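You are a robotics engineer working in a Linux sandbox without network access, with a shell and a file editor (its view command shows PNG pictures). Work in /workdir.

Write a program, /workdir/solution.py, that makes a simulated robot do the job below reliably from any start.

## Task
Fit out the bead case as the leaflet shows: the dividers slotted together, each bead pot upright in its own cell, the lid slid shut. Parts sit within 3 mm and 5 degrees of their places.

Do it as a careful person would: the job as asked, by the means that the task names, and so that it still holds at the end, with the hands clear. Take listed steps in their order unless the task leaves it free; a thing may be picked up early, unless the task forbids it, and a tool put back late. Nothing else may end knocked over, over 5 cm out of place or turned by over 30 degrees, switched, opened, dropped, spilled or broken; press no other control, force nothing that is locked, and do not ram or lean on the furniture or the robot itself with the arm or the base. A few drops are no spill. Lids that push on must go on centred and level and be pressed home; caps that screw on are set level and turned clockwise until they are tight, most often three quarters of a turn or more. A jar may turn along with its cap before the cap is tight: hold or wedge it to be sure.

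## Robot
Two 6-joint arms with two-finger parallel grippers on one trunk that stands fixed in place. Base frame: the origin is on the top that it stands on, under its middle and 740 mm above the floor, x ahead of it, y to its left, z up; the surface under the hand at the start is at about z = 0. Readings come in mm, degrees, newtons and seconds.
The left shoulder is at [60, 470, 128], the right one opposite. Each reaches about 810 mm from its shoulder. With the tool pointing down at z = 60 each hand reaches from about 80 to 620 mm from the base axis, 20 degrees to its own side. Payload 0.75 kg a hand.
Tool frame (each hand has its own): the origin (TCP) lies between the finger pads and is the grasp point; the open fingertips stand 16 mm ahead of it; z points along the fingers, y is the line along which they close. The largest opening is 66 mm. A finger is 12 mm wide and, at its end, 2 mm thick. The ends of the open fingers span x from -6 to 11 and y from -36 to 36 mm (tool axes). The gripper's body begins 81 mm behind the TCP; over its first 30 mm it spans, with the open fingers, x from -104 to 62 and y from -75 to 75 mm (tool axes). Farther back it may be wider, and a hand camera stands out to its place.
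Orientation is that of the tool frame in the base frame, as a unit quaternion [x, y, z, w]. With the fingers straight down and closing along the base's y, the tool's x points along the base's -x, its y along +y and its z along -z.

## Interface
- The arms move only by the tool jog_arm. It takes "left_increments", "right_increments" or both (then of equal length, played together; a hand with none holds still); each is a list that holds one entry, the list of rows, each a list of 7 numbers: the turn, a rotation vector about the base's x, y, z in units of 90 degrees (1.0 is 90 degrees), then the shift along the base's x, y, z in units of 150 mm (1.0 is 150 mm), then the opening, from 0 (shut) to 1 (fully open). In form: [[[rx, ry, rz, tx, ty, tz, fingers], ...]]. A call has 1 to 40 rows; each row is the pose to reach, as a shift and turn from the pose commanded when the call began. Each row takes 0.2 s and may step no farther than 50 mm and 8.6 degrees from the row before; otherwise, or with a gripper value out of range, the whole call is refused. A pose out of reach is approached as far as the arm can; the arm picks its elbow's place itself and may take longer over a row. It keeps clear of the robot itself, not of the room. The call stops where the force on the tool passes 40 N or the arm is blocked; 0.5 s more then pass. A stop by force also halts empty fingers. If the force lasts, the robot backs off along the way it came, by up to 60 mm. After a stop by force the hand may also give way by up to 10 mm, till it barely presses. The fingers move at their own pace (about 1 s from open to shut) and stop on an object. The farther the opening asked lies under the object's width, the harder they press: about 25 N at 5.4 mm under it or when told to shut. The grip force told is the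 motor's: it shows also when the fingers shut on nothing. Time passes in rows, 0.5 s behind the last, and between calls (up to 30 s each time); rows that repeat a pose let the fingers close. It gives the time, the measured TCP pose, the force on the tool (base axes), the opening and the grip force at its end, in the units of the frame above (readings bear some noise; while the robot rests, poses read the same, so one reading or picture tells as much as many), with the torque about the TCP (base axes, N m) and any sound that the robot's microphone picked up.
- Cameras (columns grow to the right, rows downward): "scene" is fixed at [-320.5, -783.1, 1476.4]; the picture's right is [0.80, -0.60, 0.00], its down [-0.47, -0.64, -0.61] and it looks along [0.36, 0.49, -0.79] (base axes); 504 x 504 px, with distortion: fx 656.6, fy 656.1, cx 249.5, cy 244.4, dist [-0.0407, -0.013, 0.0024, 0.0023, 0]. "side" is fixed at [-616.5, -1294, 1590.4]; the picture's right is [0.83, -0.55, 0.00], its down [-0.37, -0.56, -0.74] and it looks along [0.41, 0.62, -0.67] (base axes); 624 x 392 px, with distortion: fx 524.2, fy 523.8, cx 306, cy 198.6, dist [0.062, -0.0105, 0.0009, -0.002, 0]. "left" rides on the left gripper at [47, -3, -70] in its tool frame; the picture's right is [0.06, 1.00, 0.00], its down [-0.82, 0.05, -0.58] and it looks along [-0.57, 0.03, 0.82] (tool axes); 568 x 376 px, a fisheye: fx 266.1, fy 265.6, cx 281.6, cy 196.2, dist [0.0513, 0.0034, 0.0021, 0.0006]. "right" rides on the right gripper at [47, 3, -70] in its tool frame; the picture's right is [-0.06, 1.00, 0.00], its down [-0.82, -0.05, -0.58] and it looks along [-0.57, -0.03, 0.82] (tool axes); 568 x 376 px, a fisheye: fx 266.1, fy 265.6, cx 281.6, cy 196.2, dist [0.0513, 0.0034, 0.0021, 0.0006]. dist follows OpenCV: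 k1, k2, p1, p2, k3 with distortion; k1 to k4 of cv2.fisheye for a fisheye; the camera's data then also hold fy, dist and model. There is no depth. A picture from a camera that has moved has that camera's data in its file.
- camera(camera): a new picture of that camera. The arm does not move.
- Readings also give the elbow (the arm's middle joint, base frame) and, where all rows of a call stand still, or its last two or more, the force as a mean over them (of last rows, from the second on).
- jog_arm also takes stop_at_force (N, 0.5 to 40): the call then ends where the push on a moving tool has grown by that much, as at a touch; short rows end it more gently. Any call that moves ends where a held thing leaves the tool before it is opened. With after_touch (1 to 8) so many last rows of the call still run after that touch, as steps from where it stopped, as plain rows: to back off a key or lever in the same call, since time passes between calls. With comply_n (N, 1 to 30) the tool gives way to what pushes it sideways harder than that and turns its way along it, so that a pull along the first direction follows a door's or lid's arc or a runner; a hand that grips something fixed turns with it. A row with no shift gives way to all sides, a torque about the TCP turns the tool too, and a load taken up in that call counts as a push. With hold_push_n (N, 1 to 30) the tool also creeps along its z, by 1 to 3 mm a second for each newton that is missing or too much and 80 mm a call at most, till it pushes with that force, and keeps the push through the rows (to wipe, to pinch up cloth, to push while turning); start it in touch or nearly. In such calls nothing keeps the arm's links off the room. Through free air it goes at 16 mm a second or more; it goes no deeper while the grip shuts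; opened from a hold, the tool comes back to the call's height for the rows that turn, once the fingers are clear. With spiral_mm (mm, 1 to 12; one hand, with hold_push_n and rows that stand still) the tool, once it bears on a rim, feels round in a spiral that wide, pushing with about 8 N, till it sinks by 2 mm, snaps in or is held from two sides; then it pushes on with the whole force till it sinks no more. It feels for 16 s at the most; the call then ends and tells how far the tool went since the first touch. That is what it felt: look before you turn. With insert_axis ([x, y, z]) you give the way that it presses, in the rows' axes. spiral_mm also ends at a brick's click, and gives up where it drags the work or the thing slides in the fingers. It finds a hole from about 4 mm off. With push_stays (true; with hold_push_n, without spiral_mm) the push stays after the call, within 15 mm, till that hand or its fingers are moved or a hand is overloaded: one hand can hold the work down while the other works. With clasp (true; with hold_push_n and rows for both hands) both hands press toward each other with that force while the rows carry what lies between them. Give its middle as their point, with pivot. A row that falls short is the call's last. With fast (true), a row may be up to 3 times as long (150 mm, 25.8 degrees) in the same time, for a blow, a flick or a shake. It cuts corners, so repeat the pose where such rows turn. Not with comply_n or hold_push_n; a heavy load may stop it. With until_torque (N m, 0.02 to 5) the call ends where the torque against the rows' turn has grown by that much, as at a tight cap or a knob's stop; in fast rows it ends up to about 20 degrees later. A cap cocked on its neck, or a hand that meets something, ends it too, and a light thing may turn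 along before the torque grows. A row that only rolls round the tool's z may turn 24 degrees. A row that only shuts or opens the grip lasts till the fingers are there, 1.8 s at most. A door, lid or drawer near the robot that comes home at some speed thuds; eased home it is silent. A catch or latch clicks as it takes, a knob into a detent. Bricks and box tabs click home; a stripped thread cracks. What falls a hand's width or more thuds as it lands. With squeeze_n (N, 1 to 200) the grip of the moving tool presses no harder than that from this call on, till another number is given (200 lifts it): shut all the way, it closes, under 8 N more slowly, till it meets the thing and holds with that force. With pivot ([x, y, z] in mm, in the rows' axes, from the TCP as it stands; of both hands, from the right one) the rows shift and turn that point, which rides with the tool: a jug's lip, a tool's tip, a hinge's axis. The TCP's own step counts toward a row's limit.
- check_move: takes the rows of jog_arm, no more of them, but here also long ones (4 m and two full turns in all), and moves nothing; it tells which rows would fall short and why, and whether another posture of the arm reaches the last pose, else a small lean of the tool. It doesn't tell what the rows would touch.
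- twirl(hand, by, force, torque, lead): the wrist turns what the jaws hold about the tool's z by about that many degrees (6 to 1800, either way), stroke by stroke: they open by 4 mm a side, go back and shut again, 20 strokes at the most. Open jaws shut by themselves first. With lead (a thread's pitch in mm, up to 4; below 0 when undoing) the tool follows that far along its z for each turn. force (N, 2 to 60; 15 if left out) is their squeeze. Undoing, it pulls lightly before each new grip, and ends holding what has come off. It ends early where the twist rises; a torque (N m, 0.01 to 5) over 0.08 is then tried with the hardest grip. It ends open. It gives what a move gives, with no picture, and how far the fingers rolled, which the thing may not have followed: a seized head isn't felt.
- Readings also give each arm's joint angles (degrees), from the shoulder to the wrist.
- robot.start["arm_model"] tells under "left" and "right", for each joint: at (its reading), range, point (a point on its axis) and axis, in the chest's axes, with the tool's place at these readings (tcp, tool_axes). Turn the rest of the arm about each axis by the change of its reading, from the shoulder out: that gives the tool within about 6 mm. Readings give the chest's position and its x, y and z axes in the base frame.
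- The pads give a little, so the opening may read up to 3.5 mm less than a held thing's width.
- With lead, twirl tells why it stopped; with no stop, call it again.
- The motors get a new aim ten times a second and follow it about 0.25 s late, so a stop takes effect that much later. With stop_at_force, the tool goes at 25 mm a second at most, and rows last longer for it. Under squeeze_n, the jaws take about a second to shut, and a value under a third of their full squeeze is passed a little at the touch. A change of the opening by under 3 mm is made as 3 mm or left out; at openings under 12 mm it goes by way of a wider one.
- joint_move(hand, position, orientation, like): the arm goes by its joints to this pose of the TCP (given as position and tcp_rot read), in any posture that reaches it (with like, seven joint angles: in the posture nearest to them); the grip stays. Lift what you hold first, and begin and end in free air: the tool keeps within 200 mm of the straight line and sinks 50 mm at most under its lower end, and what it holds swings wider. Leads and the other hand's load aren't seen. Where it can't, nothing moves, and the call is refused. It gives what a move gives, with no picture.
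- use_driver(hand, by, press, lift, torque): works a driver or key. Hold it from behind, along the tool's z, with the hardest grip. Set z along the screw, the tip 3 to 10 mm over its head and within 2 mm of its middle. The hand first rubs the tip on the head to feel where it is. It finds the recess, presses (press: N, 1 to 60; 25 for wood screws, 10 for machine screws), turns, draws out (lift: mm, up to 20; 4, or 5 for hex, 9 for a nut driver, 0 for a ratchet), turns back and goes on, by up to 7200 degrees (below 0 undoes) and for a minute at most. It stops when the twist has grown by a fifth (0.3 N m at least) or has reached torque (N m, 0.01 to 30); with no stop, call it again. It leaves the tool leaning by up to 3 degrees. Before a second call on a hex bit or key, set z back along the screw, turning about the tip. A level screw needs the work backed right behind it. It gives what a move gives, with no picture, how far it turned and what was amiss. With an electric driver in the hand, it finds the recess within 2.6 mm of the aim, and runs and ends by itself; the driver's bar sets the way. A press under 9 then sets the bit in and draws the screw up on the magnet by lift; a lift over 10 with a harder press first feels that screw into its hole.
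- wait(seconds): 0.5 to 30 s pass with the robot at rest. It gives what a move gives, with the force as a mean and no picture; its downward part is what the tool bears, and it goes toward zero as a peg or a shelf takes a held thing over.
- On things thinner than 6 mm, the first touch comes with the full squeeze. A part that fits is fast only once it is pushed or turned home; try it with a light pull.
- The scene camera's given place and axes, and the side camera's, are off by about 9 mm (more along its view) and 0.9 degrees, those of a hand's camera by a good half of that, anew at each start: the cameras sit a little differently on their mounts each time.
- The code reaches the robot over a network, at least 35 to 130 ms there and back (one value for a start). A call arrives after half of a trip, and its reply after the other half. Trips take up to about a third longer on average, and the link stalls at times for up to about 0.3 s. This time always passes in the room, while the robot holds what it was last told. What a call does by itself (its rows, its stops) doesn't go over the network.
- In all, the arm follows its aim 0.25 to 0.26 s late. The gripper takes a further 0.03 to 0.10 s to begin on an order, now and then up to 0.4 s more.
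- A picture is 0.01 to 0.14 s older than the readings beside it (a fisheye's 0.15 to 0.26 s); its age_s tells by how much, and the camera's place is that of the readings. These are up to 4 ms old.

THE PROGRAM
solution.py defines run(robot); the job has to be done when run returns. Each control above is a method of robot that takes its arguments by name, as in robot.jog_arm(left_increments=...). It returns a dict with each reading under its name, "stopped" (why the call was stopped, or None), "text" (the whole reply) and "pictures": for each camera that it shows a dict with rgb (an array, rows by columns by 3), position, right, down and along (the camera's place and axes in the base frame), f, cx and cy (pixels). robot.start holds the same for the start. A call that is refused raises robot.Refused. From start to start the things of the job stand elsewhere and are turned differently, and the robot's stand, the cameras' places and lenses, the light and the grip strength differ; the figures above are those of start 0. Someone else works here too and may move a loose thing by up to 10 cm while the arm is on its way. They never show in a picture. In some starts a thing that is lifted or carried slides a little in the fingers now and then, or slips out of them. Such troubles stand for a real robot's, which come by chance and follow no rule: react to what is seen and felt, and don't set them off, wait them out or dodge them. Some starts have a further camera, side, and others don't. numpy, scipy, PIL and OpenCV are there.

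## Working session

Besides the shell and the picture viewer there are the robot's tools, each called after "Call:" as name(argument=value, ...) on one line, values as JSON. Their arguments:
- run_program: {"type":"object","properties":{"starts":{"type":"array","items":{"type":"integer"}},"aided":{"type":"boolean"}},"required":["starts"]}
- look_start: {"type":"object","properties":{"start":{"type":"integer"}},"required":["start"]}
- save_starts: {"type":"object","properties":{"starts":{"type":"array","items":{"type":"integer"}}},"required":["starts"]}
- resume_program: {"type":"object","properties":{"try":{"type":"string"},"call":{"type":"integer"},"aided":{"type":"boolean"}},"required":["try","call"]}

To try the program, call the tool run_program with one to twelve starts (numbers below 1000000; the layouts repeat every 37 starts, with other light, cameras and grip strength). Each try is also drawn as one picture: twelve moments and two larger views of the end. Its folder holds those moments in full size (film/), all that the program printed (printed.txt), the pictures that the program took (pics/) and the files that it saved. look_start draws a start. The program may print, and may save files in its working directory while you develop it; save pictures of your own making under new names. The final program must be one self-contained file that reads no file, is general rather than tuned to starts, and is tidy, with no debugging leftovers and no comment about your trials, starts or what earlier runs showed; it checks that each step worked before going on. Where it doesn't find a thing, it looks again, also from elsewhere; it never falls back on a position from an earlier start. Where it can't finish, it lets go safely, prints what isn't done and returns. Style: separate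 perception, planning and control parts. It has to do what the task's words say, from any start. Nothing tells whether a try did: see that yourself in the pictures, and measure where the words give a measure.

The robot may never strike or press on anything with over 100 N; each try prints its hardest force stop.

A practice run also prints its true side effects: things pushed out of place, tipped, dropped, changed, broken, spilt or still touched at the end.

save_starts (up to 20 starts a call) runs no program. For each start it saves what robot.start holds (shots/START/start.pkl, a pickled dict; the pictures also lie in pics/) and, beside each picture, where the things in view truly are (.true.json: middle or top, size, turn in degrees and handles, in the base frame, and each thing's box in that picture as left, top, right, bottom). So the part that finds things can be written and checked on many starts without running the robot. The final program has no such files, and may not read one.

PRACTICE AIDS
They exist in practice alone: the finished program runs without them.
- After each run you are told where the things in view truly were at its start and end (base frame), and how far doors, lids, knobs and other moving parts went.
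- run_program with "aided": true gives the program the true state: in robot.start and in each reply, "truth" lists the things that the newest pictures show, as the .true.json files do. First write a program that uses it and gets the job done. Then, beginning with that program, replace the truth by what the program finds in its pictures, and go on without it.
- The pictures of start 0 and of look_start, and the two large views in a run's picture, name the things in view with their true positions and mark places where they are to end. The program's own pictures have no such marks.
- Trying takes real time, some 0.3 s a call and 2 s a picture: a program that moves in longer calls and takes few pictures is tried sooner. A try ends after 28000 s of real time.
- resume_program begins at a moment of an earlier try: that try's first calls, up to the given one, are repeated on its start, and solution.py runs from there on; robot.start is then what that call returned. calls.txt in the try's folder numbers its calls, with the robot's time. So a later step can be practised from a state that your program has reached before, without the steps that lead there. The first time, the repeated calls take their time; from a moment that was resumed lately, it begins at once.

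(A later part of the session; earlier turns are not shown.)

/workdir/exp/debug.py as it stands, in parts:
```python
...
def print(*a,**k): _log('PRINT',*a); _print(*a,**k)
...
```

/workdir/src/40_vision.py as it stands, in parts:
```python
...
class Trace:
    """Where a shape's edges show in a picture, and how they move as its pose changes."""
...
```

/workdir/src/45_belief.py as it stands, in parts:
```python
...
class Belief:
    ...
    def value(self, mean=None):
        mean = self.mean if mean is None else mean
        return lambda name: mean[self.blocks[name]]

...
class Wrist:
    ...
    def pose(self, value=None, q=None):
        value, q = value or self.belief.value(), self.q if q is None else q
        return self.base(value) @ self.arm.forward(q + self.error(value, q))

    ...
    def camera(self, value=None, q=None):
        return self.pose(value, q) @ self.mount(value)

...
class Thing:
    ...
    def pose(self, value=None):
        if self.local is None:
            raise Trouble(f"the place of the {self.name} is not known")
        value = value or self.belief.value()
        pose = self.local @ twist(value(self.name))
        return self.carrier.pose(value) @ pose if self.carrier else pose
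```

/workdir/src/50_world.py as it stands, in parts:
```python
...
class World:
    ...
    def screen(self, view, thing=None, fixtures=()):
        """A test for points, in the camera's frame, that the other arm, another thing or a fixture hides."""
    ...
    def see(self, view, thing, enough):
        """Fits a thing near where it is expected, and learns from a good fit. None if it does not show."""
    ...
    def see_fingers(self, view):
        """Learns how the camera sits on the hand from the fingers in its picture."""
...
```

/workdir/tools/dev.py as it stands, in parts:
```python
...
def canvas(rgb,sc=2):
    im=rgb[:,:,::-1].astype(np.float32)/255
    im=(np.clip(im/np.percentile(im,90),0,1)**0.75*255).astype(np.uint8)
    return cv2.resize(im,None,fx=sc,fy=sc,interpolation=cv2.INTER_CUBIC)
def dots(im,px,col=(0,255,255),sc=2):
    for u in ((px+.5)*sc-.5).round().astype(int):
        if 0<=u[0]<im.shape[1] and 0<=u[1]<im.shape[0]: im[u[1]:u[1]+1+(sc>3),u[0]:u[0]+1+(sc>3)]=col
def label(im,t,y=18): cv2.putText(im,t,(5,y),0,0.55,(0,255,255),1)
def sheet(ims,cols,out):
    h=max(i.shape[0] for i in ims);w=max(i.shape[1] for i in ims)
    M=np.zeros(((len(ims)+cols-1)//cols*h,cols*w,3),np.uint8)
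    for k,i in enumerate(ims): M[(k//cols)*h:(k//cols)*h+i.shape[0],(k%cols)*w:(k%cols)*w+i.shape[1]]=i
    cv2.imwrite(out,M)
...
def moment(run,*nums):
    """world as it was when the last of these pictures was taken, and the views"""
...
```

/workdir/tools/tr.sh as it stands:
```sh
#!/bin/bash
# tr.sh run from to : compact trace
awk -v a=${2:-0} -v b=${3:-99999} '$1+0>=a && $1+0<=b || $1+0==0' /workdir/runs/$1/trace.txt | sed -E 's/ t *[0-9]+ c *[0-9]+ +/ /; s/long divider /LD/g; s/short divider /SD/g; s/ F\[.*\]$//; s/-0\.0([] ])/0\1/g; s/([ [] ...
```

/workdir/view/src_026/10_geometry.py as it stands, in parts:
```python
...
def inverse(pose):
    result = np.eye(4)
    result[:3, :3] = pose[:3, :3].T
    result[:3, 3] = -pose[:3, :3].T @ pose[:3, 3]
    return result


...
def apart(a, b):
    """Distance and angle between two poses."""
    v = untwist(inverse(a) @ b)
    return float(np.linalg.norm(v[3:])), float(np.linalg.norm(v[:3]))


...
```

Call:
run_program(starts=[150,151,152,154,156,161,162,163,168,169,171,173], aided=true)

```text
start 150: the program ran to its end; ended at 1479 s after 559 calls; force stops 0; side effects: none; picture: runs/028_start150/film.png
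truly, at the start (base frame, mm): long divider middle [367.0, -255.0, 26.0], turned -90.0 degrees; long divider middle [399.0, -255.0, 26.0], turned -90.0 degrees; short divider middle [431.0, -255.0, 26.0], turned -90.0 degrees; short divider middle [463.0, -255.0, 26.0], turned -90.0 degrees; red bead pot middle [327.0, 177.0, 32.0], turned 144.0 degrees; orange bead pot middle [236.0, 314.0, 32.0], turned -84.0 degrees; yellow bead pot middle [385.0, 215.0, 32.0], turned -90.0 degrees; green bead pot middle [118.0, 313.0, 18.0], turned 89.0 degrees; teal bead pot middle [467.0, 401.0, 18.0], turned -2.0 degrees; blue bead pot middle [250.0, 192.0, 32.0], turned -95.0 degrees; purple bead pot middle [459.0, 34.0, 32.0], turned 77.0 degrees; pink bead pot middle [445.0, 197.0, 32.0], turned 25.0 degrees; white bead pot middle [452.0, 278.0, 32.0], turned -4.0 degrees; sliding lid middle [257.0, -255.0, 31.0], turned -90.0 degrees; wooden bead case middle [305.0, -10.0, 41.0], turned -90.0 degrees; green project board middle [325.0, -40.0, 11.0], turned -90.0 degrees
truly, at the end (base frame, mm): long divider middle [279.0, -10.0, 31.0], turned -90.0 degrees; long divider middle [331.0, -10.0, 31.0], turned -90.0 degrees; short divider middle [305.0, 20.0, 31.0], turned -180.0 degrees; short divider middle [305.0, -40.0, 31.0], turned -180.0 degrees; red bead pot middle [357.0, 50.0, 37.0], turned 54.0 degrees; orange bead pot middle [357.0, -11.0, 37.0], turned 146.0 degrees; yellow bead pot middle [357.0, -70.0, 37.0], turned -89.0 degrees; green bead pot middle [305.0, 50.0, 37.0], turned -9.0 degrees; teal bead pot middle [305.0, -10.0, 37.0], turned -20.0 degrees; blue bead pot middle [306.0, -70.0, 37.0], turned -110.0 degrees; purple bead pot middle [254.0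, 50.0, 37.0], turned -113.0 degrees; pink bead pot middle [254.0, -10.0, 37.0], turned 40.0 degrees; white bead pot middle [255.0, -70.0, 37.0], turned 11.0 degrees; sliding lid middle [306.0, -14.0, 71.0], turned -90.0 degrees
Done.
real 2446 cpu 444 calls 559

start 151: the program ran to its end; ended at 226 s after 65 calls; force stops 0; side effects: none; picture: runs/028_start151/film.png
truly, at the start (base frame, mm): long divider middle [367.0, -255.0, 26.0], turned -90.0 degrees; long divider middle [399.0, -255.0, 26.0], turned -90.0 degrees; short divider middle [431.0, -255.0, 26.0], turned -90.0 degrees; short divider middle [463.0, -255.0, 26.0], turned -90.0 degrees; red bead pot middle [366.0, 155.0, 32.0], turned -155.0 degrees; orange bead pot middle [167.0, 303.0, 32.0], turned -164.0 degrees; yellow bead pot middle [432.0, 348.0, 32.0], turned 68.0 degrees; green bead pot middle [275.0, 352.0, 32.0], turned 36.0 degrees; teal bead pot middle [362.0, 335.0, 32.0], turned 35.0 degrees; blue bead pot middle [205.0, 401.0, 18.0], turned 176.0 degrees; purple bead pot middle [449.0, -43.0, 32.0], turned 25.0 degrees; pink bead pot middle [477.0, 243.0, 32.0], turned 132.0 degrees; white bead pot middle [281.0, 249.0, 32.0], turned -54.0 degrees; sliding lid middle [257.0, -255.0, 31.0], turned -90.0 degrees; wooden bead case middle [305.0, -10.0, 41.0], turned -90.0 degrees; green project board middle [325.0, -40.0, 11.0], turned -90.0 degrees
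truly, at the end (base frame, mm): long divider middle [367.0, -255.0, 26.0], turned -90.0 degrees; long divider middle [399.0, -255.0, 26.0], turned -90.0 degrees; short divider middle [431.0, -255.0, 26.0], turned -90.0 degrees; short divider middle [463.0, -255.0, 26.0], turned -90.0 degrees; red bead pot middle [366.0, 155.0, 32.0], turned -155.0 degrees; orange bead pot middle [167.0, 303.0, 32.0], turned -164.0 degrees; yellow bead pot middle [432.0, 348.0, 32.0], turned 68.0 degrees; green bead pot middle [275.0, 352.0, 32.0], turned 36.0 degrees; teal bead pot middle [362.0, 335.0, 32.0], turned 35.0 degrees; blue bead pot middle [205.0, 401.0, 18.0], turned 176.0 degrees; purple bead pot middle [449.0, -43.0, 32.0], turned 25.0 degrees; pink bead pot middle [477.0, 243.0, 32.0], turned 132.0 degrees; white bead pot middle [281.0, 249.0, 32.0], turned -54.0 degrees; sliding lid middle [257.0, -255.0, 31.0], turned -90.0 degrees
Giving up: the left camera does not show the case well
Not done: long divider 1, long divider 2, short divider 1, short divider 2, red pot, orange pot, yellow pot, green pot, teal pot, blue pot, purple pot, pink pot, white pot, lid
real 178 cpu 18 calls 65

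start 152: the program ran to its end; ended at 1735 s after 627 calls; force stops 0; side effects: none; picture: runs/028_start152/film.png
truly, at the start (base frame, mm): long divider middle [367.0, -255.0, 26.0], turned -90.0 degrees; long divider middle [399.0, -255.0, 26.0], turned -90.0 degrees; short divider middle [431.0, -255.0, 26.0], turned -90.0 degrees; short divider middle [463.0, -255.0, 26.0], turned -90.0 degrees; red bead pot middle [439.0, -5.0, 32.0], turned -32.0 degrees; orange bead pot middle [138.0, 199.0, 20.0], turned 81.0 degrees; yellow bead pot middle [530.0, 210.0, 18.0], turned -88.0 degrees; green bead pot middle [193.0, 254.0, 32.0], turned -168.0 degrees; teal bead pot middle [433.0, 201.0, 32.0], turned 16.0 degrees; blue bead pot middle [121.0, -17.0, 18.0], turned 95.0 degrees; purple bead pot middle [372.0, 132.0, 32.0], turned -22.0 degrees; pink bead pot middle [377.0, 402.0, 18.0], turned -2.0 degrees; white bead pot middle [360.0, 213.0, 32.0], turned -131.0 degrees; sliding lid middle [257.0, -255.0, 31.0], turned -90.0 degrees; wooden bead case middle [305.0, -10.0, 41.0], turned -90.0 degrees; green project board middle [325.0, -40.0, 11.0], turned -90.0 degrees
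truly, at the end (base frame, mm): long divider middle [332.0, -9.0, 31.0], turned -90.0 degrees; long divider middle [280.0, -10.0, 31.0], turned -90.0 degrees; short divider middle [306.0, 21.0, 31.0], turned -180.0 degrees; short divider middle [306.0, -39.0, 31.0], turned -180.0 degrees; red bead pot middle [359.0, 51.0, 37.0], turned -31.0 degrees; orange bead pot middle [357.0, -9.0, 37.0], turned 141.0 degrees; yellow bead pot middle [359.0, -68.0, 37.0], turned -92.0 degrees; green bead pot middle [306.0, 49.0, 37.0], turned 178.0 degrees; teal bead pot middle [307.0, -10.0, 37.0], turned 26.0 degrees; blue bead pot middle [306.0, -69.0, 37.0], turned 108.0 degrees; purple bead pot middle [254.0, 50.0, 37.0], turned 24.0 degrees; pink bead pot middle [254.0, -10.0, 37.0], turned 64.0 degrees; white bead pot middle [255.0, -70.0, 37.0], turned -101.0 degrees; sliding lid middle [306.0, -14.0, 71.0], turned -90.0 degrees
Trying the teal pot again: something has been moved
Done.
real 2684 cpu 544 calls 627

start 154: the program ran to its end; ended at 1581 s after 594 calls; force stops 0; side effects: none; picture: runs/028_start154/film.png
truly, at the start (base frame, mm): long divider middle [367.0, -255.0, 26.0], turned -90.0 degrees; long divider middle [399.0, -255.0, 26.0], turned -90.0 degrees; short divider middle [431.0, -255.0, 26.0], turned -90.0 degrees; short divider middle [463.0, -255.0, 26.0], turned -90.0 degrees; red bead pot middle [436.0, -42.0, 32.0], turned -178.0 degrees; orange bead pot middle [128.0, 76.0, 20.0], turned 101.0 degrees; yellow bead pot middle [371.0, 398.0, 18.0], turned 0.0 degrees; green bead pot middle [117.0, -1.0, 18.0], turned 85.0 degrees; teal bead pot middle [468.0, 229.0, 32.0], turned 169.0 degrees; blue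 bead pot middle [118.0, 263.0, 18.0], turned 90.0 degrees; purple bead pot middle [438.0, 163.0, 32.0], turned 161.0 degrees; pink bead pot middle [479.0, 312.0, 32.0], turned -126.0 degrees; white bead pot middle [305.0, 215.0, 32.0], turned -90.0 degrees; sliding lid middle [257.0, -255.0, 31.0], turned -90.0 degrees; wooden bead case middle [305.0, -10.0, 41.0], turned -90.0 degrees; green project board middle [325.0, -40.0, 11.0], turned -90.0 degrees
truly, at the end (base frame, mm): long divider middle [281.0, -9.0, 31.0], turned -90.0 degrees; long divider middle [333.0, -9.0, 31.0], turned -90.0 degrees; short divider middle [307.0, -38.0, 31.0], turned -180.0 degrees; short divider middle [307.0, 22.0, 31.0], turned -180.0 degrees; red bead pot middle [359.0, 51.0, 37.0], turned -162.0 degrees; orange bead pot middle [359.0, -8.0, 37.0], turned 26.0 degrees; yellow bead pot middle [359.0, -69.0, 37.0], turned -78.0 degrees; green bead pot middle [307.0, 51.0, 37.0], turned -49.0 degrees; teal bead pot middle [307.0, -9.0, 37.0], turned 154.0 degrees; blue bead pot middle [307.0, -69.0, 37.0], turned -169.0 degrees; purple bead pot middle [252.0, 52.0, 37.0], turned 161.0 degrees; pink bead pot middle [255.0, -9.0, 37.0], turned -125.0 degrees; white bead pot middle [256.0, -69.0, 37.0], turned -44.0 degrees; sliding lid middle [307.0, -13.0, 71.0], turned -90.0 degrees
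Trying the purple pot again: the purple pot sits otherwise in the fingers than planned
Done.
real 2639 cpu 511 calls 594

start 156: the program ran to its end; ended at 1694 s after 641 calls; force stops 0; side effects: none; picture: runs/028_start156/film.png
truly, at the start (base frame, mm): long divider middle [367.0, -255.0, 26.0], turned -90.0 degrees; long divider middle [399.0, -255.0, 26.0], turned -90.0 degrees; short divider middle [431.0, -255.0, 26.0], turned -90.0 degrees; short divider middle [463.0, -255.0, 26.0], turned -90.0 degrees; red bead pot middle [331.0, 161.0, 32.0], turned 158.0 degrees; orange bead pot middle [122.0, 207.0, 18.0], turned -87.0 degrees; yellow bead pot middle [458.0, 261.0, 32.0], turned -172.0 degrees; green bead pot middle [178.0, 389.0, 18.0], turned -173.0 degrees; teal bead pot middle [313.0, 280.0, 32.0], turned -102.0 degrees; blue bead pot middle [205.0, 134.0, 32.0], turned 25.0 degrees; purple bead pot middle [466.0, 17.0, 32.0], turned -91.0 degrees; pink bead pot middle [358.0, 341.0, 32.0], turned 25.0 degrees; white bead pot middle [461.0, 350.0, 32.0], turned 2.0 degrees; sliding lid middle [257.0, -255.0, 31.0], turned -90.0 degrees; wooden bead case middle [305.0, -10.0, 41.0], turned -90.0 degrees; green project board middle [325.0, -40.0, 11.0], turned -90.0 degrees
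truly, at the end (base frame, mm): long divider middle [280.0, -10.0, 31.0], turned -90.0 degrees; long divider middle [332.0, -10.0, 31.0], turned -90.0 degrees; short divider middle [306.0, 20.0, 31.0], turned -180.0 degrees; short divider middle [306.0, -40.0, 31.0], turned -180.0 degrees; red bead pot middle [357.0, 51.0, 37.0], turned 53.0 degrees; orange bead pot middle [358.0, -9.0, 37.0], turned 25.0 degrees; yellow bead pot middle [359.0, -70.0, 37.0], turned -173.0 degrees; green bead pot middle [305.0, 50.0, 37.0], turned 131.0 degrees; teal bead pot middle [306.0, -10.0, 37.0], turned -101.0 degrees; blue bead pot middle [307.0, -70.0, 37.0], turned 25.0 degrees; purple bead pot middle [253.0, 50.0, 37.0], turned 104.0 degrees; pink bead pot middle [255.0, -10.0, 37.0], turned 41.0 degrees; white bead pot middle [254.0, -70.0, 37.0], turned 17.0 degrees; sliding lid middle [306.0, -14.0, 71.0], turned -90.0 degrees
Done.
real 2697 cpu 537 calls 641

start 161: the program ran to its end; ended at 239 s after 65 calls; force stops 0; side effects: none; picture: runs/028_start161/film.png
truly, at the start (base frame, mm): long divider middle [367.0, -255.0, 26.0], turned -90.0 degrees; long divider middle [399.0, -255.0, 26.0], turned -90.0 degrees; short divider middle [431.0, -255.0, 26.0], turned -90.0 degrees; short divider middle [463.0, -255.0, 26.0], turned -90.0 degrees; red bead pot middle [446.0, -53.0, 32.0], turned -61.0 degrees; orange bead pot middle [136.0, 186.0, 20.0], turned -17.0 degrees; yellow bead pot middle [303.0, 211.0, 32.0], turned 16.0 degrees; green bead pot middle [124.0, -96.0, 18.0], turned 93.0 degrees; teal bead pot middle [376.0, 352.0, 32.0], turned 119.0 degrees; blue bead pot middle [117.0, 123.0, 18.0], turned -91.0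 degrees; purple bead pot middle [456.0, -117.0, 32.0], turned -174.0 degrees; pink bead pot middle [389.0, 288.0, 32.0], turned 142.0 degrees; white bead pot middle [469.0, 249.0, 32.0], turned 131.0 degrees; sliding lid middle [257.0, -255.0, 31.0], turned -90.0 degrees; wooden bead case middle [305.0, -10.0, 41.0], turned -90.0 degrees; green project board middle [325.0, -40.0, 11.0], turned -90.0 degrees
truly, at the end (base frame, mm): long divider middle [367.0, -255.0, 26.0], turned -90.0 degrees; long divider middle [399.0, -255.0, 26.0], turned -90.0 degrees; short divider middle [431.0, -255.0, 26.0], turned -90.0 degrees; short divider middle [463.0, -255.0, 26.0], turned -90.0 degrees; red bead pot middle [446.0, -53.0, 32.0], turned -61.0 degrees; orange bead pot middle [136.0, 186.0, 20.0], turned -17.0 degrees; yellow bead pot middle [303.0, 211.0, 32.0], turned 16.0 degrees; green bead pot middle [124.0, -96.0, 18.0], turned 93.0 degrees; teal bead pot middle [376.0, 352.0, 32.0], turned 119.0 degrees; blue bead pot middle [117.0, 123.0, 18.0], turned -91.0 degrees; purple bead pot middle [456.0, -117.0, 32.0], turned -174.0 degrees; pink bead pot middle [389.0, 288.0, 32.0], turned 142.0 degrees; white bead pot middle [469.0, 249.0, 32.0], turned 131.0 degrees; sliding lid middle [257.0, -255.0, 31.0], turned -90.0 degrees
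Giving up: the left camera does not show the case well
Not done: long divider 1, long divider 2, short divider 1, short divider 2, red pot, orange pot, yellow pot, green pot, teal pot, blue pot, purple pot, pink pot, white pot, lid
real 187 cpu 22 calls 65

start 162: the program ran to its end; ended at 1366 s after 536 calls; force stops 0; side effects: none; picture: runs/028_start162/film.png
truly, at the start (base frame, mm): long divider middle [367.0, -205.0, 26.0], turned -90.0 degrees; long divider middle [399.0, -205.0, 26.0], turned -90.0 degrees; short divider middle [431.0, -205.0, 26.0], turned -90.0 degrees; short divider middle [463.0, -205.0, 26.0], turned -90.0 degrees; red bead pot middle [280.0, 199.0, 32.0], turned 149.0 degrees; orange bead pot middle [217.0, 389.0, 32.0], turned -81.0 degrees; yellow bead pot middle [442.0, 250.0, 32.0], turned 12.0 degrees; green bead pot middle [141.0, 234.0, 20.0], turned -141.0 degrees; teal bead pot middle [326.0, 291.0, 32.0], turned -173.0 degrees; blue bead pot middle [264.0, 326.0, 32.0], turned 127.0 degrees; purple bead pot middle [376.0, 231.0, 32.0], turned 14.0 degrees; pink bead pot middle [320.0, 444.0, 18.0], turned -4.0 degrees; white bead pot middle [445.0, 342.0, 32.0], turned -138.0 degrees; sliding lid middle [257.0, -205.0, 31.0], turned -90.0 degrees; wooden bead case middle [305.0, 40.0, 41.0], turned -90.0 degrees; green project board middle [325.0, 10.0, 11.0], turned -90.0 degrees
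truly, at the end (base frame, mm): long divider middle [280.0, 40.0, 31.0], turned -90.0 degrees; long divider middle [332.0, 40.0, 31.0], turned -90.0 degrees; short divider middle [306.0, 10.0, 31.0], turned -180.0 degrees; short divider middle [306.0, 70.0, 31.0], turned 0.0 degrees; red bead pot middle [358.0, 98.0, 37.0], turned 44.0 degrees; orange bead pot middle [359.0, 40.0, 37.0], turned -51.0 degrees; yellow bead pot middle [359.0, -21.0, 37.0], turned 7.0 degrees; green bead pot middle [306.0, 99.0, 37.0], turned -136.0 degrees; teal bead pot middle [306.0, 39.0, 37.0], turned -173.0 degrees; blue bead pot middle [306.0, -20.0, 37.0], turned 77.0 degrees; purple bead pot middle [253.0, 101.0, 37.0], turned -1.0 degrees; pink bead pot middle [253.0, 39.0, 37.0], turned 146.0 degrees; white bead pot middle [255.0, -21.0, 37.0], turned -123.0 degrees; sliding lid middle [306.0, 36.0, 71.0], turned -90.0 degrees; brown tray middle [100.0, -705.0, 11.0], turned -90.0 degrees
Trying the blue pot again: the place of the blue pot is not known
Done.
real 2251 cpu 392 calls 536

start 163: the program ran to its end; ended at 1756 s after 643 calls; force stops 0; side effects: none; picture: runs/028_start163/film.png
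truly, at the start (base frame, mm): long divider middle [367.0, -255.0, 26.0], turned -90.0 degrees; long divider middle [399.0, -255.0, 26.0], turned -90.0 degrees; short divider middle [431.0, -255.0, 26.0], turned -90.0 degrees; short divider middle [463.0, -255.0, 26.0], turned -90.0 degrees; red bead pot middle [439.0, 92.0, 32.0], turned -110.0 degrees; orange bead pot middle [118.0, 154.0, 18.0], turned -85.0 degrees; yellow bead pot middle [407.0, 346.0, 32.0], turned -9.0 degrees; green bead pot middle [129.0, -73.0, 18.0], turned -90.0 degrees; teal bead pot middle [410.0, 258.0, 32.0], turned -136.0 degrees; blue bead pot middle [175.0, 247.0, 32.0], turned -90.0 degrees; purple bead pot middle [462.0, -36.0, 32.0], turned -28.0 degrees; pink bead pot middle [466.0, 327.0, 32.0], turned -85.0 degrees; white bead pot middle [345.0, 196.0, 32.0], turned 17.0 degrees; sliding lid middle [257.0, -255.0, 31.0], turned -90.0 degrees; wooden bead case middle [305.0, -10.0, 41.0], turned -90.0 degrees; green project board middle [325.0, -40.0, 11.0], turned -90.0 degrees
truly, at the end (base frame, mm): long divider middle [279.0, -10.0, 31.0], turned -90.0 degrees; long divider middle [331.0, -10.0, 31.0], turned -90.0 degrees; short divider middle [305.0, -40.0, 31.0], turned -180.0 degrees; short divider middle [305.0, 20.0, 31.0], turned -180.0 degrees; red bead pot middle [357.0, 49.0, 37.0], turned 69.0 degrees; orange bead pot middle [358.0, -10.0, 37.0], turned 19.0 degrees; yellow bead pot middle [358.0, -70.0, 37.0], turned -24.0 degrees; green bead pot middle [305.0, 50.0, 37.0], turned -120.0 degrees; teal bead pot middle [306.0, -11.0, 37.0], turned -135.0 degrees; blue bead pot middle [305.0, -71.0, 37.0], turned -91.0 degrees; purple bead pot middle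 [252.0, 50.0, 37.0], turned 31.0 degrees; pink bead pot middle [254.0, -11.0, 37.0], turned -85.0 degrees; white bead pot middle [255.0, -70.0, 37.0], turned 62.0 degrees; sliding lid middle [306.0, -14.0, 71.0], turned -90.0 degrees
Trying the orange pot again: the orange pot sits otherwise in the fingers than planned
Trying the purple pot again: the purple pot sits otherwise in the fingers than planned
Done.
real 2796 cpu 601 calls 643

start 168: the program ran to its end; ended at 1362 s after 520 calls; force stops 0; side effects: none; picture: runs/028_start168/film.png
truly, at the start (base frame, mm): long divider middle [367.0, -255.0, 26.0], turned -90.0 degrees; long divider middle [399.0, -255.0, 26.0], turned -90.0 degrees; short divider middle [431.0, -255.0, 26.0], turned -90.0 degrees; short divider middle [463.0, -255.0, 26.0], turned -90.0 degrees; red bead pot middle [446.0, 93.0, 32.0], turned 178.0 degrees; orange bead pot middle [168.0, 208.0, 32.0], turned -50.0 degrees; yellow bead pot middle [395.0, 194.0, 32.0], turned 25.0 degrees; green bead pot middle [257.0, 177.0, 32.0], turned -179.0 degrees; teal bead pot middle [332.0, 191.0, 32.0], turned -74.0 degrees; blue bead pot middle [128.0, 93.0, 20.0], turned 123.0 degrees; purple bead pot middle [457.0, 164.0, 32.0], turned 124.0 degrees; pink bead pot middle [477.0, 285.0, 32.0], turned -38.0 degrees; white bead pot middle [404.0, 356.0, 32.0], turned -117.0 degrees; sliding lid middle [257.0, -255.0, 31.0], turned -90.0 degrees; wooden bead case middle [305.0, -10.0, 41.0], turned -90.0 degrees; green project board middle [325.0, -40.0, 11.0], turned -90.0 degrees
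truly, at the end (base frame, mm): long divider middle [280.0, -10.0, 31.0], turned -90.0 degrees; long divider middle [332.0, -10.0, 31.0], turned -90.0 degrees; short divider middle [305.0, 20.0, 31.0], turned 180.0 degrees; short divider middle [305.0, -40.0, 31.0], turned 180.0 degrees; red bead pot middle [357.0, 50.0, 37.0], turned -3.0 degrees; orange bead pot middle [357.0, -10.0, 37.0], turned -5.0 degrees; yellow bead pot middle [357.0, -70.0, 37.0], turned 40.0 degrees; green bead pot middle [306.0, 50.0, 37.0], turned 151.0 degrees; teal bead pot middle [306.0, -10.0, 37.0], turned -60.0 degrees; blue bead pot middle [306.0, -69.0, 37.0], turned -162.0 degrees; purple bead pot middle [253.0, 51.0, 37.0], turned 156.0 degrees; pink bead pot middle [254.0, -10.0, 37.0], turned -38.0 degrees; white bead pot middle [253.0, -71.0, 37.0], turned -102.0 degrees; sliding lid middle [306.0, -14.0, 71.0], turned -90.0 degrees
Done.
real 2438 cpu 448 calls 520

start 169: the program ran to its end; ended at 1323 s after 499 calls; force stops 0; side effects: none; picture: runs/028_start169/film.png
truly, at the start (base frame, mm): long divider middle [367.0, -255.0, 26.0], turned -90.0 degrees; long divider middle [399.0, -255.0, 26.0], turned -90.0 degrees; short divider middle [431.0, -255.0, 26.0], turned -90.0 degrees; short divider middle [463.0, -255.0, 26.0], turned -90.0 degrees; red bead pot middle [444.0, 11.0, 32.0], turned 44.0 degrees; orange bead pot middle [242.0, 337.0, 32.0], turned 26.0 degrees; yellow bead pot middle [385.0, 215.0, 32.0], turned -90.0 degrees; green bead pot middle [186.0, -23.0, 32.0], turned -170.0 degrees; teal bead pot middle [398.0, 272.0, 32.0], turned 77.0 degrees; blue bead pot middle [144.0, 50.0, 20.0], turned -16.0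 degrees; purple bead pot middle [441.0, 177.0, 32.0], turned -135.0 degrees; pink bead pot middle [452.0, 349.0, 32.0], turned 35.0 degrees; white bead pot middle [315.0, 275.0, 32.0], turned 69.0 degrees; sliding lid middle [257.0, -255.0, 31.0], turned -90.0 degrees; wooden bead case middle [305.0, -10.0, 41.0], turned -90.0 degrees; green project board middle [325.0, -40.0, 11.0], turned -90.0 degrees
truly, at the end (base frame, mm): long divider middle [280.0, -9.0, 31.0], turned -90.0 degrees; long divider middle [332.0, -9.0, 31.0], turned -90.0 degrees; short divider middle [306.0, 21.0, 31.0], turned -180.0 degrees; short divider middle [306.0, -39.0, 31.0], turned -180.0 degrees; red bead pot middle [358.0, 51.0, 37.0], turned 44.0 degrees; orange bead pot middle [359.0, -10.0, 37.0], turned 41.0 degrees; yellow bead pot middle [358.0, -69.0, 37.0], turned 105.0 degrees; green bead pot middle [306.0, 50.0, 37.0], turned 115.0 degrees; teal bead pot middle [305.0, -10.0, 37.0], turned 73.0 degrees; blue bead pot middle [306.0, -68.0, 37.0], turned -17.0 degrees; purple bead pot middle [254.0, 51.0, 37.0], turned -121.0 degrees; pink bead pot middle [255.0, -10.0, 37.0], turned 35.0 degrees; white bead pot middle [254.0, -70.0, 37.0], turned -66.0 degrees; sliding lid middle [306.0, -13.0, 71.0], turned -90.0 degrees
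Trying the purple pot again: the place of the purple pot is not known
Done.
real 2333 cpu 428 calls 499

start 171: the program ran to its end; ended at 1408 s after 559 calls; force stops 0; side effects: none; picture: runs/028_start171/film.png
truly, at the start (base frame, mm): long divider middle [367.0, -205.0, 26.0], turned -90.0 degrees; long divider middle [399.0, -205.0, 26.0], turned -90.0 degrees; short divider middle [431.0, -205.0, 26.0], turned -90.0 degrees; short divider middle [463.0, -205.0, 26.0], turned -90.0 degrees; red bead pot middle [305.0, 195.0, 32.0], turned -90.0 degrees; orange bead pot middle [190.0, 313.0, 32.0], turned 45.0 degrees; yellow bead pot middle [442.0, 405.0, 32.0], turned 116.0 degrees; green bead pot middle [201.0, 227.0, 32.0], turned -169.0 degrees; teal bead pot middle [464.0, 256.0, 32.0], turned -176.0 degrees; blue bead pot middle [195.0, 457.0, 18.0], turned -179.0 degrees; purple bead pot middle [456.0, -35.0, 32.0], turned -62.0 degrees; pink bead pot middle [479.0, 324.0, 32.0], turned 35.0 degrees; white bead pot middle [347.0, 403.0, 32.0], turned -83.0 degrees; sliding lid middle [257.0, -205.0, 31.0], turned -90.0 degrees; brown tray middle [100.0, -705.0, 11.0], turned -90.0 degrees
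truly, at the end (base frame, mm): long divider middle [280.0, 39.0, 31.0], turned -90.0 degrees; long divider middle [332.0, 40.0, 31.0], turned -90.0 degrees; short divider middle [306.0, 10.0, 31.0], turned -180.0 degrees; short divider middle [306.0, 70.0, 31.0], turned 0.0 degrees; red bead pot middle [357.0, 100.0, 37.0], turned 165.0 degrees; orange bead pot middle [358.0, 39.0, 37.0], turned 89.0 degrees; yellow bead pot middle [358.0, -20.0, 37.0], turned 101.0 degrees; green bead pot middle [306.0, 99.0, 37.0], turned 161.0 degrees; teal bead pot middle [306.0, 39.0, 37.0], turned -176.0 degrees; blue bead pot middle [305.0, -21.0, 37.0], turned -57.0 degrees; purple bead pot middle [253.0, 99.0, 37.0], turned 117.0 degrees; pink bead pot middle [254.0, 40.0, 37.0], turned 35.0 degrees; white bead pot middle [254.0, -20.0, 37.0], turned -83.0 degrees; sliding lid middle [306.0, 35.0, 71.0], turned -90.0 degrees
Done.
real 2383 cpu 424 calls 559

start 173: the program ran to its end; ended at 1479 s after 581 calls; force stops 0; side effects: none; picture: runs/028_start173/film.png
truly, at the start (base frame, mm): long divider middle [367.0, -255.0, 26.0], turned -90.0 degrees; long divider middle [399.0, -255.0, 26.0], turned -90.0 degrees; short divider middle [431.0, -255.0, 26.0], turned -90.0 degrees; short divider middle [463.0, -255.0, 26.0], turned -90.0 degrees; red bead pot middle [274.0, 132.0, 32.0], turned -143.0 degrees; orange bead pot middle [184.0, 280.0, 32.0], turned 93.0 degrees; yellow bead pot middle [295.0, 335.0, 32.0], turned 20.0 degrees; green bead pot middle [182.0, 106.0, 32.0], turned -126.0 degrees; teal bead pot middle [372.0, 327.0, 32.0], turned 83.0 degrees; blue bead pot middle [185.0, 408.0, 18.0], turned 177.0 degrees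; purple bead pot middle [438.0, 28.0, 32.0], turned 59.0 degrees; pink bead pot middle [477.0, 298.0, 32.0], turned 110.0 degrees; white bead pot middle [389.0, 205.0, 32.0], turned -107.0 degrees; sliding lid middle [257.0, -255.0, 31.0], turned -90.0 degrees; wooden bead case middle [305.0, -10.0, 41.0], turned -90.0 degrees; green project board middle [325.0, -40.0, 11.0], turned -90.0 degrees
truly, at the end (base frame, mm): long divider middle [281.0, -7.0, 31.0], turned -90.0 degrees; long divider middle [333.0, -7.0, 31.0], turned -90.0 degrees; short divider middle [307.0, -37.0, 31.0], turned -180.0 degrees; short divider middle [306.0, 23.0, 31.0], turned -180.0 degrees; red bead pot middle [358.0, 53.0, 37.0], turned 142.0 degrees; orange bead pot middle [358.0, -7.0, 37.0], turned -27.0 degrees; yellow bead pot middle [359.0, -67.0, 37.0], turned -160.0 degrees; green bead pot middle [306.0, 52.0, 37.0], turned -141.0 degrees; teal bead pot middle [307.0, -7.0, 37.0], turned 83.0 degrees; blue bead pot middle [307.0, -67.0, 37.0], turned 177.0 degrees; purple bead pot middle [255.0, 53.0, 37.0], turned -151.0 degrees; pink bead pot middle [255.0, -8.0, 37.0], turned 110.0 degrees; white bead pot middle [255.0, -67.0, 37.0], turned -77.0 degrees; sliding lid middle [306.0, -11.0, 71.0], turned -90.0 degrees
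Done.
real 2454 cpu 452 calls 581
```

```bash
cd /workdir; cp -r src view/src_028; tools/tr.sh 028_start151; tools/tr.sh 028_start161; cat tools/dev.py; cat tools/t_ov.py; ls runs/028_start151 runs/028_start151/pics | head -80
```

```text
  2 travel l at[329 431 281] q[8 -16 96 -0 99 8] gap66.0
  4 travel r at[331 -432 281] q[8 -15 96 -0 99 8] gap66.0
  5 travel r at[291 -40 270] q[62 33 32 -0 114 62] gap66.0
  6 adopt case 0.74 3 
  7 travel r at[315 -83 270] q[59 23 50 2 106 58] gap66.0
  9 travel r at[241 -71 158] q[73 3 103 -11 52 68] gap66.0
 11 travel r at[378 -60 223] q[50 33 42 14 99 -111] gap66.0
 13 travel r at[322 -133 183] q[46 6 93 23 70 -26] gap66.0
 15 travel r at[282 -72 226] q[66 4 87 -3 66 -141] gap66.0
 18 travel r at[274 12 200] q[72 44 27 -7 110 105] gap66.0
 20 travel r at[293 -34 211] q[72 33 46 -18 104 -32] gap66.0
 23 travel r at[344 -23 233] q[55 23 59 15 80 159] gap66.0
 25 travel r at[329 -452 279] q[8 -16 97 0 99 8] gap66.0
 26 travel l at[314 87 270] q[56 24 49 -0 108 56] gap66.0
 29 travel l at[302 -34 226] q[70 41 32 -17 98 -148] gap66.0
 32 travel l at[208 73 203] q[73 -1 102 -7 58 60] gap66.0
 34 travel l at[306 42 231] q[68 13 79 -20 70 -90] gap66.0
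 37 travel l at[256 -36 183] q[75 30 61 -19 76 159] gap66.0
 40 travel l at[382 67 188] q[46 29 61 12 85 -101] gap66.0
 43 travel l at[299 39 205] q[58 17 77 7 70 104] gap66.0
 45 travel l at[248 -27 186] q[78 44 35 -23 106 65] gap66.0
 47 travel l at[273 12 255] q[71 28 48 -14 98 -31] gap66.0
 49 travel l at[258 31 222] q[70 17 72 -12 78 27] gap66.0
 51 travel l at[348 13 210] q[56 42 32 4 103 -114] gap66.0
 53 travel l at[303 91 225] q[51 11 82 14 76 -7] gap66.0
 55 travel l at[315 -7 205] q[56 38 42 13 95 125] gap66.0
 57 travel l at[205 -2 198] q[81 25 65 -22 85 82] gap66.0
 59 travel l at[355 48 184] q[50 40 42 14 103 -48] gap66.0
 61 travel l at[267 -33 167] q[78 35 56 -30 83 -146] gap66.0
 63 travel l at[320 8 178] q[61 31 57 -4 83 -105] gap66.0
 64 PRINT Giving up: the left camera does not show the case well
 65 travel l at[319 425 291] q[8 -16 97 0 99 8] gap66.0
 65 PRINT Not done: LD1, LD2, SD1, SD2, red pot, orange pot, yellow pot, green pot, teal pot, blue pot, purple pot, pink pot, white pot, lid
  2 travel l at[330 432 280] q[8 -16 97 -0 99 8] gap66.1
  4 travel r at[331 -433 280] q[8 -16 96 0 99 7] gap66.1
  5 travel r at[288 -38 271] q[62 34 31 0 115 62] gap66.1
  6 adopt case 0.70 3 
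  7 travel r at[295 -72 271] q[60 24 47 -1 109 60] gap66.1
  9 travel r at[223 -58 159] q[74 5 101 -15 55 72] gap66.1
 11 travel r at[347 -35 222] q[54 35 39 7 103 -114] gap66.1
 13 travel r at[340 -87 200] q[49 17 74 12 81 -63] gap66.1
 15 travel r at[269 11 186] q[75 23 70 -24 75 -160] gap66.1
 17 travel r at[271 -52 204] q[71 20 69 -18 89 -25] gap66.1
 20 travel r at[328 -35 205] q[53 22 66 14 81 162] gap66.1
 22 travel r at[217 -0 186] q[82 32 55 -26 99 61] gap66.1
 24 travel r at[333 -430 281] q[8 -16 97 -0 99 8] gap66.1
 25 travel l at[295 51 268] q[61 30 39 -0 111 61] gap66.1
 27 travel l at[279 24 163] q[70 28 67 -17 86 -19] gap66.1
 29 travel l at[352 15 246] q[55 27 54 4 82 -153] gap66.1
 32 travel l at[299 -12 179] q[62 23 72 4 66 153] gap66.1
 34 travel l at[315 105 227] q[48 8 85 16 76 -34] gap66.1
 36 travel l at[309 -18 186] q[66 47 30 -13 102 -129] gap66.1
 38 travel l at[346 47 236] q[49 40 33 17 109 -44] gap66.1
 40 travel l at[200 36 176] q[78 13 86 -18 70 61] gap66.1
 42 travel l at[295 33 207] q[54 21 70 21 80 75] gap66.1
 44 travel l at[267 -24 220] q[73 37 40 -13 97 163] gap66.1
 47 travel l at[279 35 181] q[68 11 89 -11 58 -113] gap66.1
 50 travel l at[350 -7 194] q[53 41 40 17 92 167] gap66.1
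 53 travel l at[365 113 200] q[41 24 66 23 92 -53] gap66.1
 55 travel l at[327 55 233] q[58 22 60 -0 89 -73] gap66.1
 57 travel l at[387 44 215] q[45 46 29 23 107 -117] gap66.1
 59 travel l at[205 -21 227] q[81 37 41 -19 104 78] gap66.1
 62 travel l at[252 -8 251] q[76 26 53 -20 90 -154] gap66.1
 63 PRINT Giving up: the left camera does not show the case well
 65 travel l at[328 433 271] q[8 -16 97 -0 99 8] gap66.1
 65 PRINT Not done: LD1, LD2, SD1, SD2, red pot, orange pot, yellow pot, green pot, teal pot, blue pot, purple pot, pink pot, white pot, lid
import glob,pickle,sys,time
for _f in sorted(glob.glob('/workdir/src/*.py')): exec(compile(open(_f).read(),_f,'exec'))
np.set_printoptions(precision=2,suppress=True,linewidth=180)
class _L: pass
def qof(arm,st,side):
    return arm.joints(st)
def load(run):
    log=pickle.load(open(run+'/log.pkl','rb')); out=[]; last=None; start=log[0][2]
    if 'arm_model' not in start: start=pickle.load(open('/workdir/shots/0/start.pkl','rb'))
    arms={h:Arm(h,start) for h in('left','right')}
    for k,(kind,a,r) in enumerate(log):
        if 'right_position' in r: last=r
        for c,p in r.get('pictures',{}).items():
            if c in arms: out.append(dict(data=p,side=c,call=k,tag=a.get('tag','') if isinstance(a,dict) else str(a),truth=r.get('truth'),q={h:qof(arms[h],last,h) for h in arms},gap={h:last[h+'_finger_gap'] for h in arms}))
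    return start,arms,out
def canvas(rgb,sc=2):
    im=rgb[:,:,::-1].astype(np.float32)/255
    im=(np.clip(im/np.percentile(im,90),0,1)**0.75*255).astype(np.uint8)
    return cv2.resize(im,None,fx=sc,fy=sc,interpolation=cv2.INTER_CUBIC)
def dots(im,px,col=(0,255,255),sc=2):
    for u in ((px+.5)*sc-.5).round().astype(int):
        if 0<=u[0]<im.shape[1] and 0<=u[1]<im.shape[0]: im[u[1]:u[1]+1+(sc>3),u[0]:u[0]+1+(sc>3)]=col
def label(im,t,y=18): cv2.putText(im,t,(5,y),0,0.55,(0,255,255),1)
def sheet(ims,cols,out):
    h=max(i.shape[0] for i in ims);w=max(i.shape[1] for i in ims)
    M=np.zeros(((len(ims)+cols-1)//cols*h,cols*w,3),np.uint8)
    for k,i in enumerate(ims): M[(k//cols)*h:(k//cols)*h+i.shape[0],(k%cols)*w:(k%cols)*w+i.shape[1]]=i
    cv2.imwrite(out,M)
NOBLOCK=lambda p:np.zeros(len(p),bool)
def cams(name):
    d=pickle.load(open('/workdir/view/cams_%s.pkl'%name,'rb'))
    for v in d['views']: v['pic']=Picture(v['data'],v['gains']); v['pic'].mask_fingers(v['tool'],v['gap'])
    return d['views'],d['base']
def ortho(v,o,ex,ey,nx,ny,step,grid=10):
    P=np.array(o,float)+np.arange(nx)[None,:,None]*step*np.array(ex)+np.arange(ny)[:,None,None]*step*np.array(ey)
    px=v['pic'].project(apply(inverse(v['cam']),P)).astype(np.float32); im=cv2.remap(canvas(v['data']['rgb'],1),px,None,cv2.INTER_CUBIC)
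    a=np.dot(o,ex); b=np.dot(o,ey); sx=np.sum(ex) if np.abs(ex).max()==1 else 1; sy=np.sum(ey) if np.abs(ey).max()==1 else 1
    for g in np.arange(np.ceil(a/grid)*grid,a+nx*step,grid):
        X=int(round((g-a)/step)); im[::6,X:X+1]=(255,255,0); cv2.putText(im,'%g'%(g*sx),(X+2,12),0,.35,(0,255,255),1)
    for g in np.arange(np.ceil(b/grid)*grid,b+ny*step,grid):
        Y=int(round((g-b)/step)); im[Y:Y+1,::6]=(255,255,0); cv2.putText(im,'%g'%(g*sy),(2,Y-2),0,.35,(0,255,255),1)
    return im
import json
def truth0(s):
    tr={}
    for f in glob.glob(f'/workdir/shots/{s}/pics/*.true.json'):
        for t in json.load(open(f))['things']: tr[t['name'] if 'divider' not in t['name'] else t['name']+str(t['centre'][0])]=t
    cy=[t['centre'][1]+{'woo':0,'sli':245,'lon':245,'sho':245}[n[:3]] for n,t in tr.items() if n[:3] in('woo','sli','lon','sho')][0]
    return cy,tr
def world(s):
    start,arms,ps=load('/workdir/runs/012_start%s'%s); w=World(arms); d=pickle.load(open('/workdir/view/world_%s.pkl'%s,'rb')); V=[]
    w.belief.mean,w.belief.cov,w.gains,w.case.local,w.board.local=d['mean'],d['cov'],d['gains'],d['case'],d['board']
    for p in ps:
        for h in SIDES: w.wrists[h].note(p['q'][h],p['gap'][h])
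        v=View(w,p['side'],p['data']); v.tag=p['tag']; v.truth=p['truth']
        if p['call']: V.append(v)
    return start,w,V
def survey(name):
    d=pickle.load(open('/workdir/view/survey_%s.pkl'%name,'rb')); w=World({h:Arm(h,d['start']) for h in SIDES}); V=[]
    w.belief.mean,w.belief.cov,w.gains,w.case.local,w.board.local=d['mean'].copy(),d['cov'].copy(),d['gains'],d['case'],d['board']
    for v in d['views']:
        a,b=w.wrists[v['side']],w.wrists[w.other(v['side'])]; a.q,a.gap,b.q,b.gap=v['q'],v['gap'],v['oq'],v['og']; V.append(View(w,v['side'],v['data']))
    for h in SIDES: w.wrists[h].q,w.wrists[h].gap=d['wr'][h]
    return w,V,d['region']
def moment(run,*nums):
    """world as it was when the last of these pictures was taken, and the views"""
    w=World({h:Arm(h,_start0()) for h in SIDES}); V=[]
    for n in nums:
        d=pickle.load(open(run+'/m%03d.pkl'%n,'rb')); w.belief.mean,w.belief.cov,w.gains=d['mean'],d['cov'].astype(float)+1e-6*np.eye(len(d['mean'])),d['gains']; car={'case':w.case,None:None,**w.wrists}
        for t,(l,c) in zip([w.case,w.board,*w.parts],d['things']): t.local,t.carrier=l,car[c]
        for h in SIDES: w.wrists[h].q,w.wrists[h].gap=d['wr'][h]
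        v=View(w,d['side'],{**d['data'],'rgb':cv2.imdecode(d['data']['rgb'],1)}); v.truth=d['truth']; V.append(v)
    return w,V

@functools.cache
def _start0(): return pickle.load(open('/workdir/shots/0/start.pkl','rb'))
exec(open('/workdir/tools/dev.py').read())
def overlay(w,v,t,sc=4,pad=14,plain=False):
    pose=inverse(v.camera())@t.pose(); tr=Trace(v.picture,t.shape,pose,w.screen(v,t))
    px=v.picture.project(apply(pose,t.shape.skin)); lo=np.clip(px.min(0)-pad,0,None).astype(int); hi=np.minimum(px.max(0)+pad,(568,376)).astype(int)
    im=canvas(v.data['rgb'],sc); raw=im.copy()
    if len(tr.pixels):
        off,st=v.picture.ridges(tr,t.colour,3); near=kinship(off,st,0.6).max(1)
        dots(im,tr.pixels[near>.5],(0,255,0),sc); dots(im,tr.pixels[(near<=.5)&(near>.2)],(0,255,255),sc); dots(im,tr.pixels[near<=.2],(0,0,255),sc)
    return (raw if plain else im)[lo[1]*sc:hi[1]*sc,lo[0]*sc:hi[0]*sc].copy()
runs/028_start151:
calls.txt
film
film.png
log.pkl
m006.pkl
m008.pkl
m010.pkl
m012.pkl
m014.pkl
m016.pkl
m019.pkl
m021.pkl
m024.pkl
m027.pkl
m030.pkl
m033.pkl
m035.pkl
m038.pkl
m041.pkl
m044.pkl
m046.pkl
m048.pkl
m050.pkl
m052.pkl
m054.pkl
m056.pkl
m058.pkl
m060.pkl
m062.pkl
m064.pkl
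pics
printed.txt
solution.py
trace.txt

runs/028_start151/pics:
000_left.json
000_left.png
000_right.json
000_right.png
000_scene.json
000_scene.png
000_side.json
000_side.png
007_right.json
007_right.png
010_right.json
010_right.png
012_right.json
012_right.png
015_right.json
015_right.png
018_right.json
018_right.png
021_right.json
021_right.png
025_right.json
025_right.png
028_right.json
028_right.png
032_right.json
032_right.png
036_left.json
036_left.png
040_left.json
040_left.png
044_left.json
044_left.png
047_left.json
047_left.png
051_left.json
051_left.png
055_left.json
055_left.png
059_left.json
059_left.png
061_left.json
061_left.png
064_left.json
```

```bash
cd /workdir && export OMP_NUM_THREADS=1 && cat > /tmp/cal.py <<'E'
exec(open('/workdir/tools/t_ov.py').read())
import os
run=sys.argv[1]; ims=[]
for f in sorted(glob.glob(run+'/m*.pkl'))[:int(sys.argv[2]) if len(sys.argv)>2 else 99]:
    n=int(f[-7:-4]); w,(v,)=moment(run,n)
    if w.case.local is None: continue
    p0=inverse(v.camera())@w.case.pose()
    fg=w.see_fingers(v) if n and len([1 for i in ims if i[0]==v.side])==0 else None
    fit=w.see(v,w.case,0.0); 
    print(n,v.side,fg,'q %.2f n %d'%(fit.quality,fit.count) if fit else None,'moved',np.round(apart(p0,fit.pose),1) if fit else '', 'mean',v.data['rgb'].mean((0,1)).round(), w.gains[v.side], w.belief.value()((v.side,'offset')))
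    im=canvas(v.data['rgb'],1); tr=Trace(v.picture,w.case.shape,inverse(v.camera())@w.case.pose(),w.screen(v,w.case)); dots(im,tr.pixels,(0,255,0),1); label(im,'%d %.2f'%(n,fit.quality if fit else 0)); ims.append((v.side,im))
sheet([i[1] for i in ims if i[0]=='left'][:6],3,'view/a.png')
E
rm -f view/a.png; python3 /tmp/cal.py runs/028_start151
```

```text
8 right True q 0.80 n 462 moved [0.6 0.2] mean [86. 95. 89.] [1. 1. 1.] [-2.72  1.06 -0.6  -1.88  1.9  -0.89]
10 right None q 0.69 n 503 moved [2.9 0.4] mean [ 95. 103.  95.] [1.05 0.98 0.97] [-2.84  0.27  0.06 -1.58  1.75 -1.77]
12 right None q 0.74 n 550 moved [3.3 0.3] mean [84. 90. 83.] [1.05 0.98 0.97] [-2.87  0.21  0.15 -1.53  1.73 -2.15]
14 right None q 0.81 n 529 moved [0.7 0.2] mean [79. 84. 78.] [1.05 0.98 0.97] [-2.92  0.56 -0.16 -1.56  1.79 -2.04]
16 right None q 0.82 n 426 moved [1.7 0.2] mean [90. 96. 86.] [1.05 0.99 0.96] [-2.92  0.55  0.13 -1.58  1.71 -2.09]
19 right None q 0.73 n 511 moved [0.5 0.1] mean [92. 98. 90.] [1.05 0.99 0.96] [-2.88  0.73 -0.1  -1.62  1.75 -1.95]
21 right None q 0.79 n 532 moved [0.5 0.1] mean [ 98. 104.  95.] [1.05 0.99 0.96] [-2.83  0.8  -0.02 -1.63  1.73 -1.93]
24 right None q 0.82 n 474 moved [1.5 0.2] mean [103. 111. 103.] [1.05 0.98 0.97] [-2.9   0.81  0.23 -1.6   1.7  -1.91]
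27 left True q 0.59 n 460 moved [34.5  6. ] mean [ 92. 104. 101.] [1. 1. 1.] [-0.95 -0.6  -0.77  3.81  0.68 -2.12]
30 left None q 0.60 n 466 moved [6.1 0.8] mean [ 94. 102.  96.] [1.04 0.98 0.97] [-1.9  -1.44 -0.81  4.29  0.   -3.62]
33 left None q 0.52 n 619 moved [7.  0.4] mean [107. 121. 117.] [1.02 0.98 0.99] [-1.74 -2.79 -1.6   4.14 -0.59 -3.29]
35 left None q 0.61 n 429 moved [7.5 0.5] mean [101. 111. 105.] [1.02 0.98 0.99] [-0.98 -4.35 -0.28  4.17 -0.71 -1.67]
38 left None q 0.64 n 501 moved [7.1 0.5] mean [109. 117. 109.] [1.01 0.98 0.99] [-1.19 -2.85 -2.69  3.76 -0.39 -2.46]
41 left None q 0.35 n 532 moved [5.  0.2] mean [101. 109. 106.] [1.01 0.98 0.99] [-1.16 -4.5  -1.18  3.67 -0.93 -2.37]
44 left None q 0.63 n 516 moved [5.3 0.8] mean [108. 116. 109.] [1.01 0.98 0.99] [-1.5  -3.81 -0.98  4.   -0.76 -2.66]
46 left None q 0.52 n 565 moved [5.7 0.5] mean [107. 116. 111.] [1.01 0.99 1.  ] [-1.38 -3.97 -0.61  4.35 -0.74 -2.22]
48 left None q 0.58 n 481 moved [5.7 0.7] mean [118. 128. 123.] [1.01 0.99 1.  ] [-0.54 -4.54  0.31  3.86 -0.52 -0.45]
50 left None q 0.55 n 507 moved [2.5 0.2] mean [114. 123. 119.] [1.01 0.99 0.99] [-0.5  -4.22 -0.04  3.94 -0.63 -0.48]
52 left None q 0.45 n 559 moved [4.5 0.4] mean [87. 95. 89.] [1.01 0.99 0.99] [-0.72 -4.35  0.18  3.73 -0.59 -0.8 ]
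54 left None q 0.48 n 523 moved [3.9 0.7] mean [113. 122. 119.] [1.01 0.99 0.99] [-0.88 -4.36  0.11  4.09 -0.52 -1.19]
56 left None q 0.61 n 487 moved [1.6 0.1] mean [106. 112. 105.] [1.01 0.99 0.99] [-0.68 -4.45 -0.01  3.79 -0.5  -0.82]
58 left None q 0.51 n 573 moved [3.4 0.5] mean [103. 114. 110.] [1.01 0.99 1.  ] [-0.84 -4.17  0.59  4.1  -0.5  -1.05]
60 left None q 0.33 n 549 moved [2.5 0.8] mean [100. 108. 104.] [1.01 0.99 1.  ] [-0.89 -4.05  0.67  3.8  -0.61 -1.49]
62 left None q 0.43 n 511 moved [2.  0.2] mean [ 95. 102.  95.] [1.01 0.99 1.  ] [-0.76 -4.11 -0.3   3.67 -0.38 -1.11]
64 left None q 0.31 n 496 moved [1.8 0.5] mean [91. 97. 89.] [1.01 0.99 1.  ] [-0.7  -4.8  -0.45  3.87 -0.42 -0.75]
```

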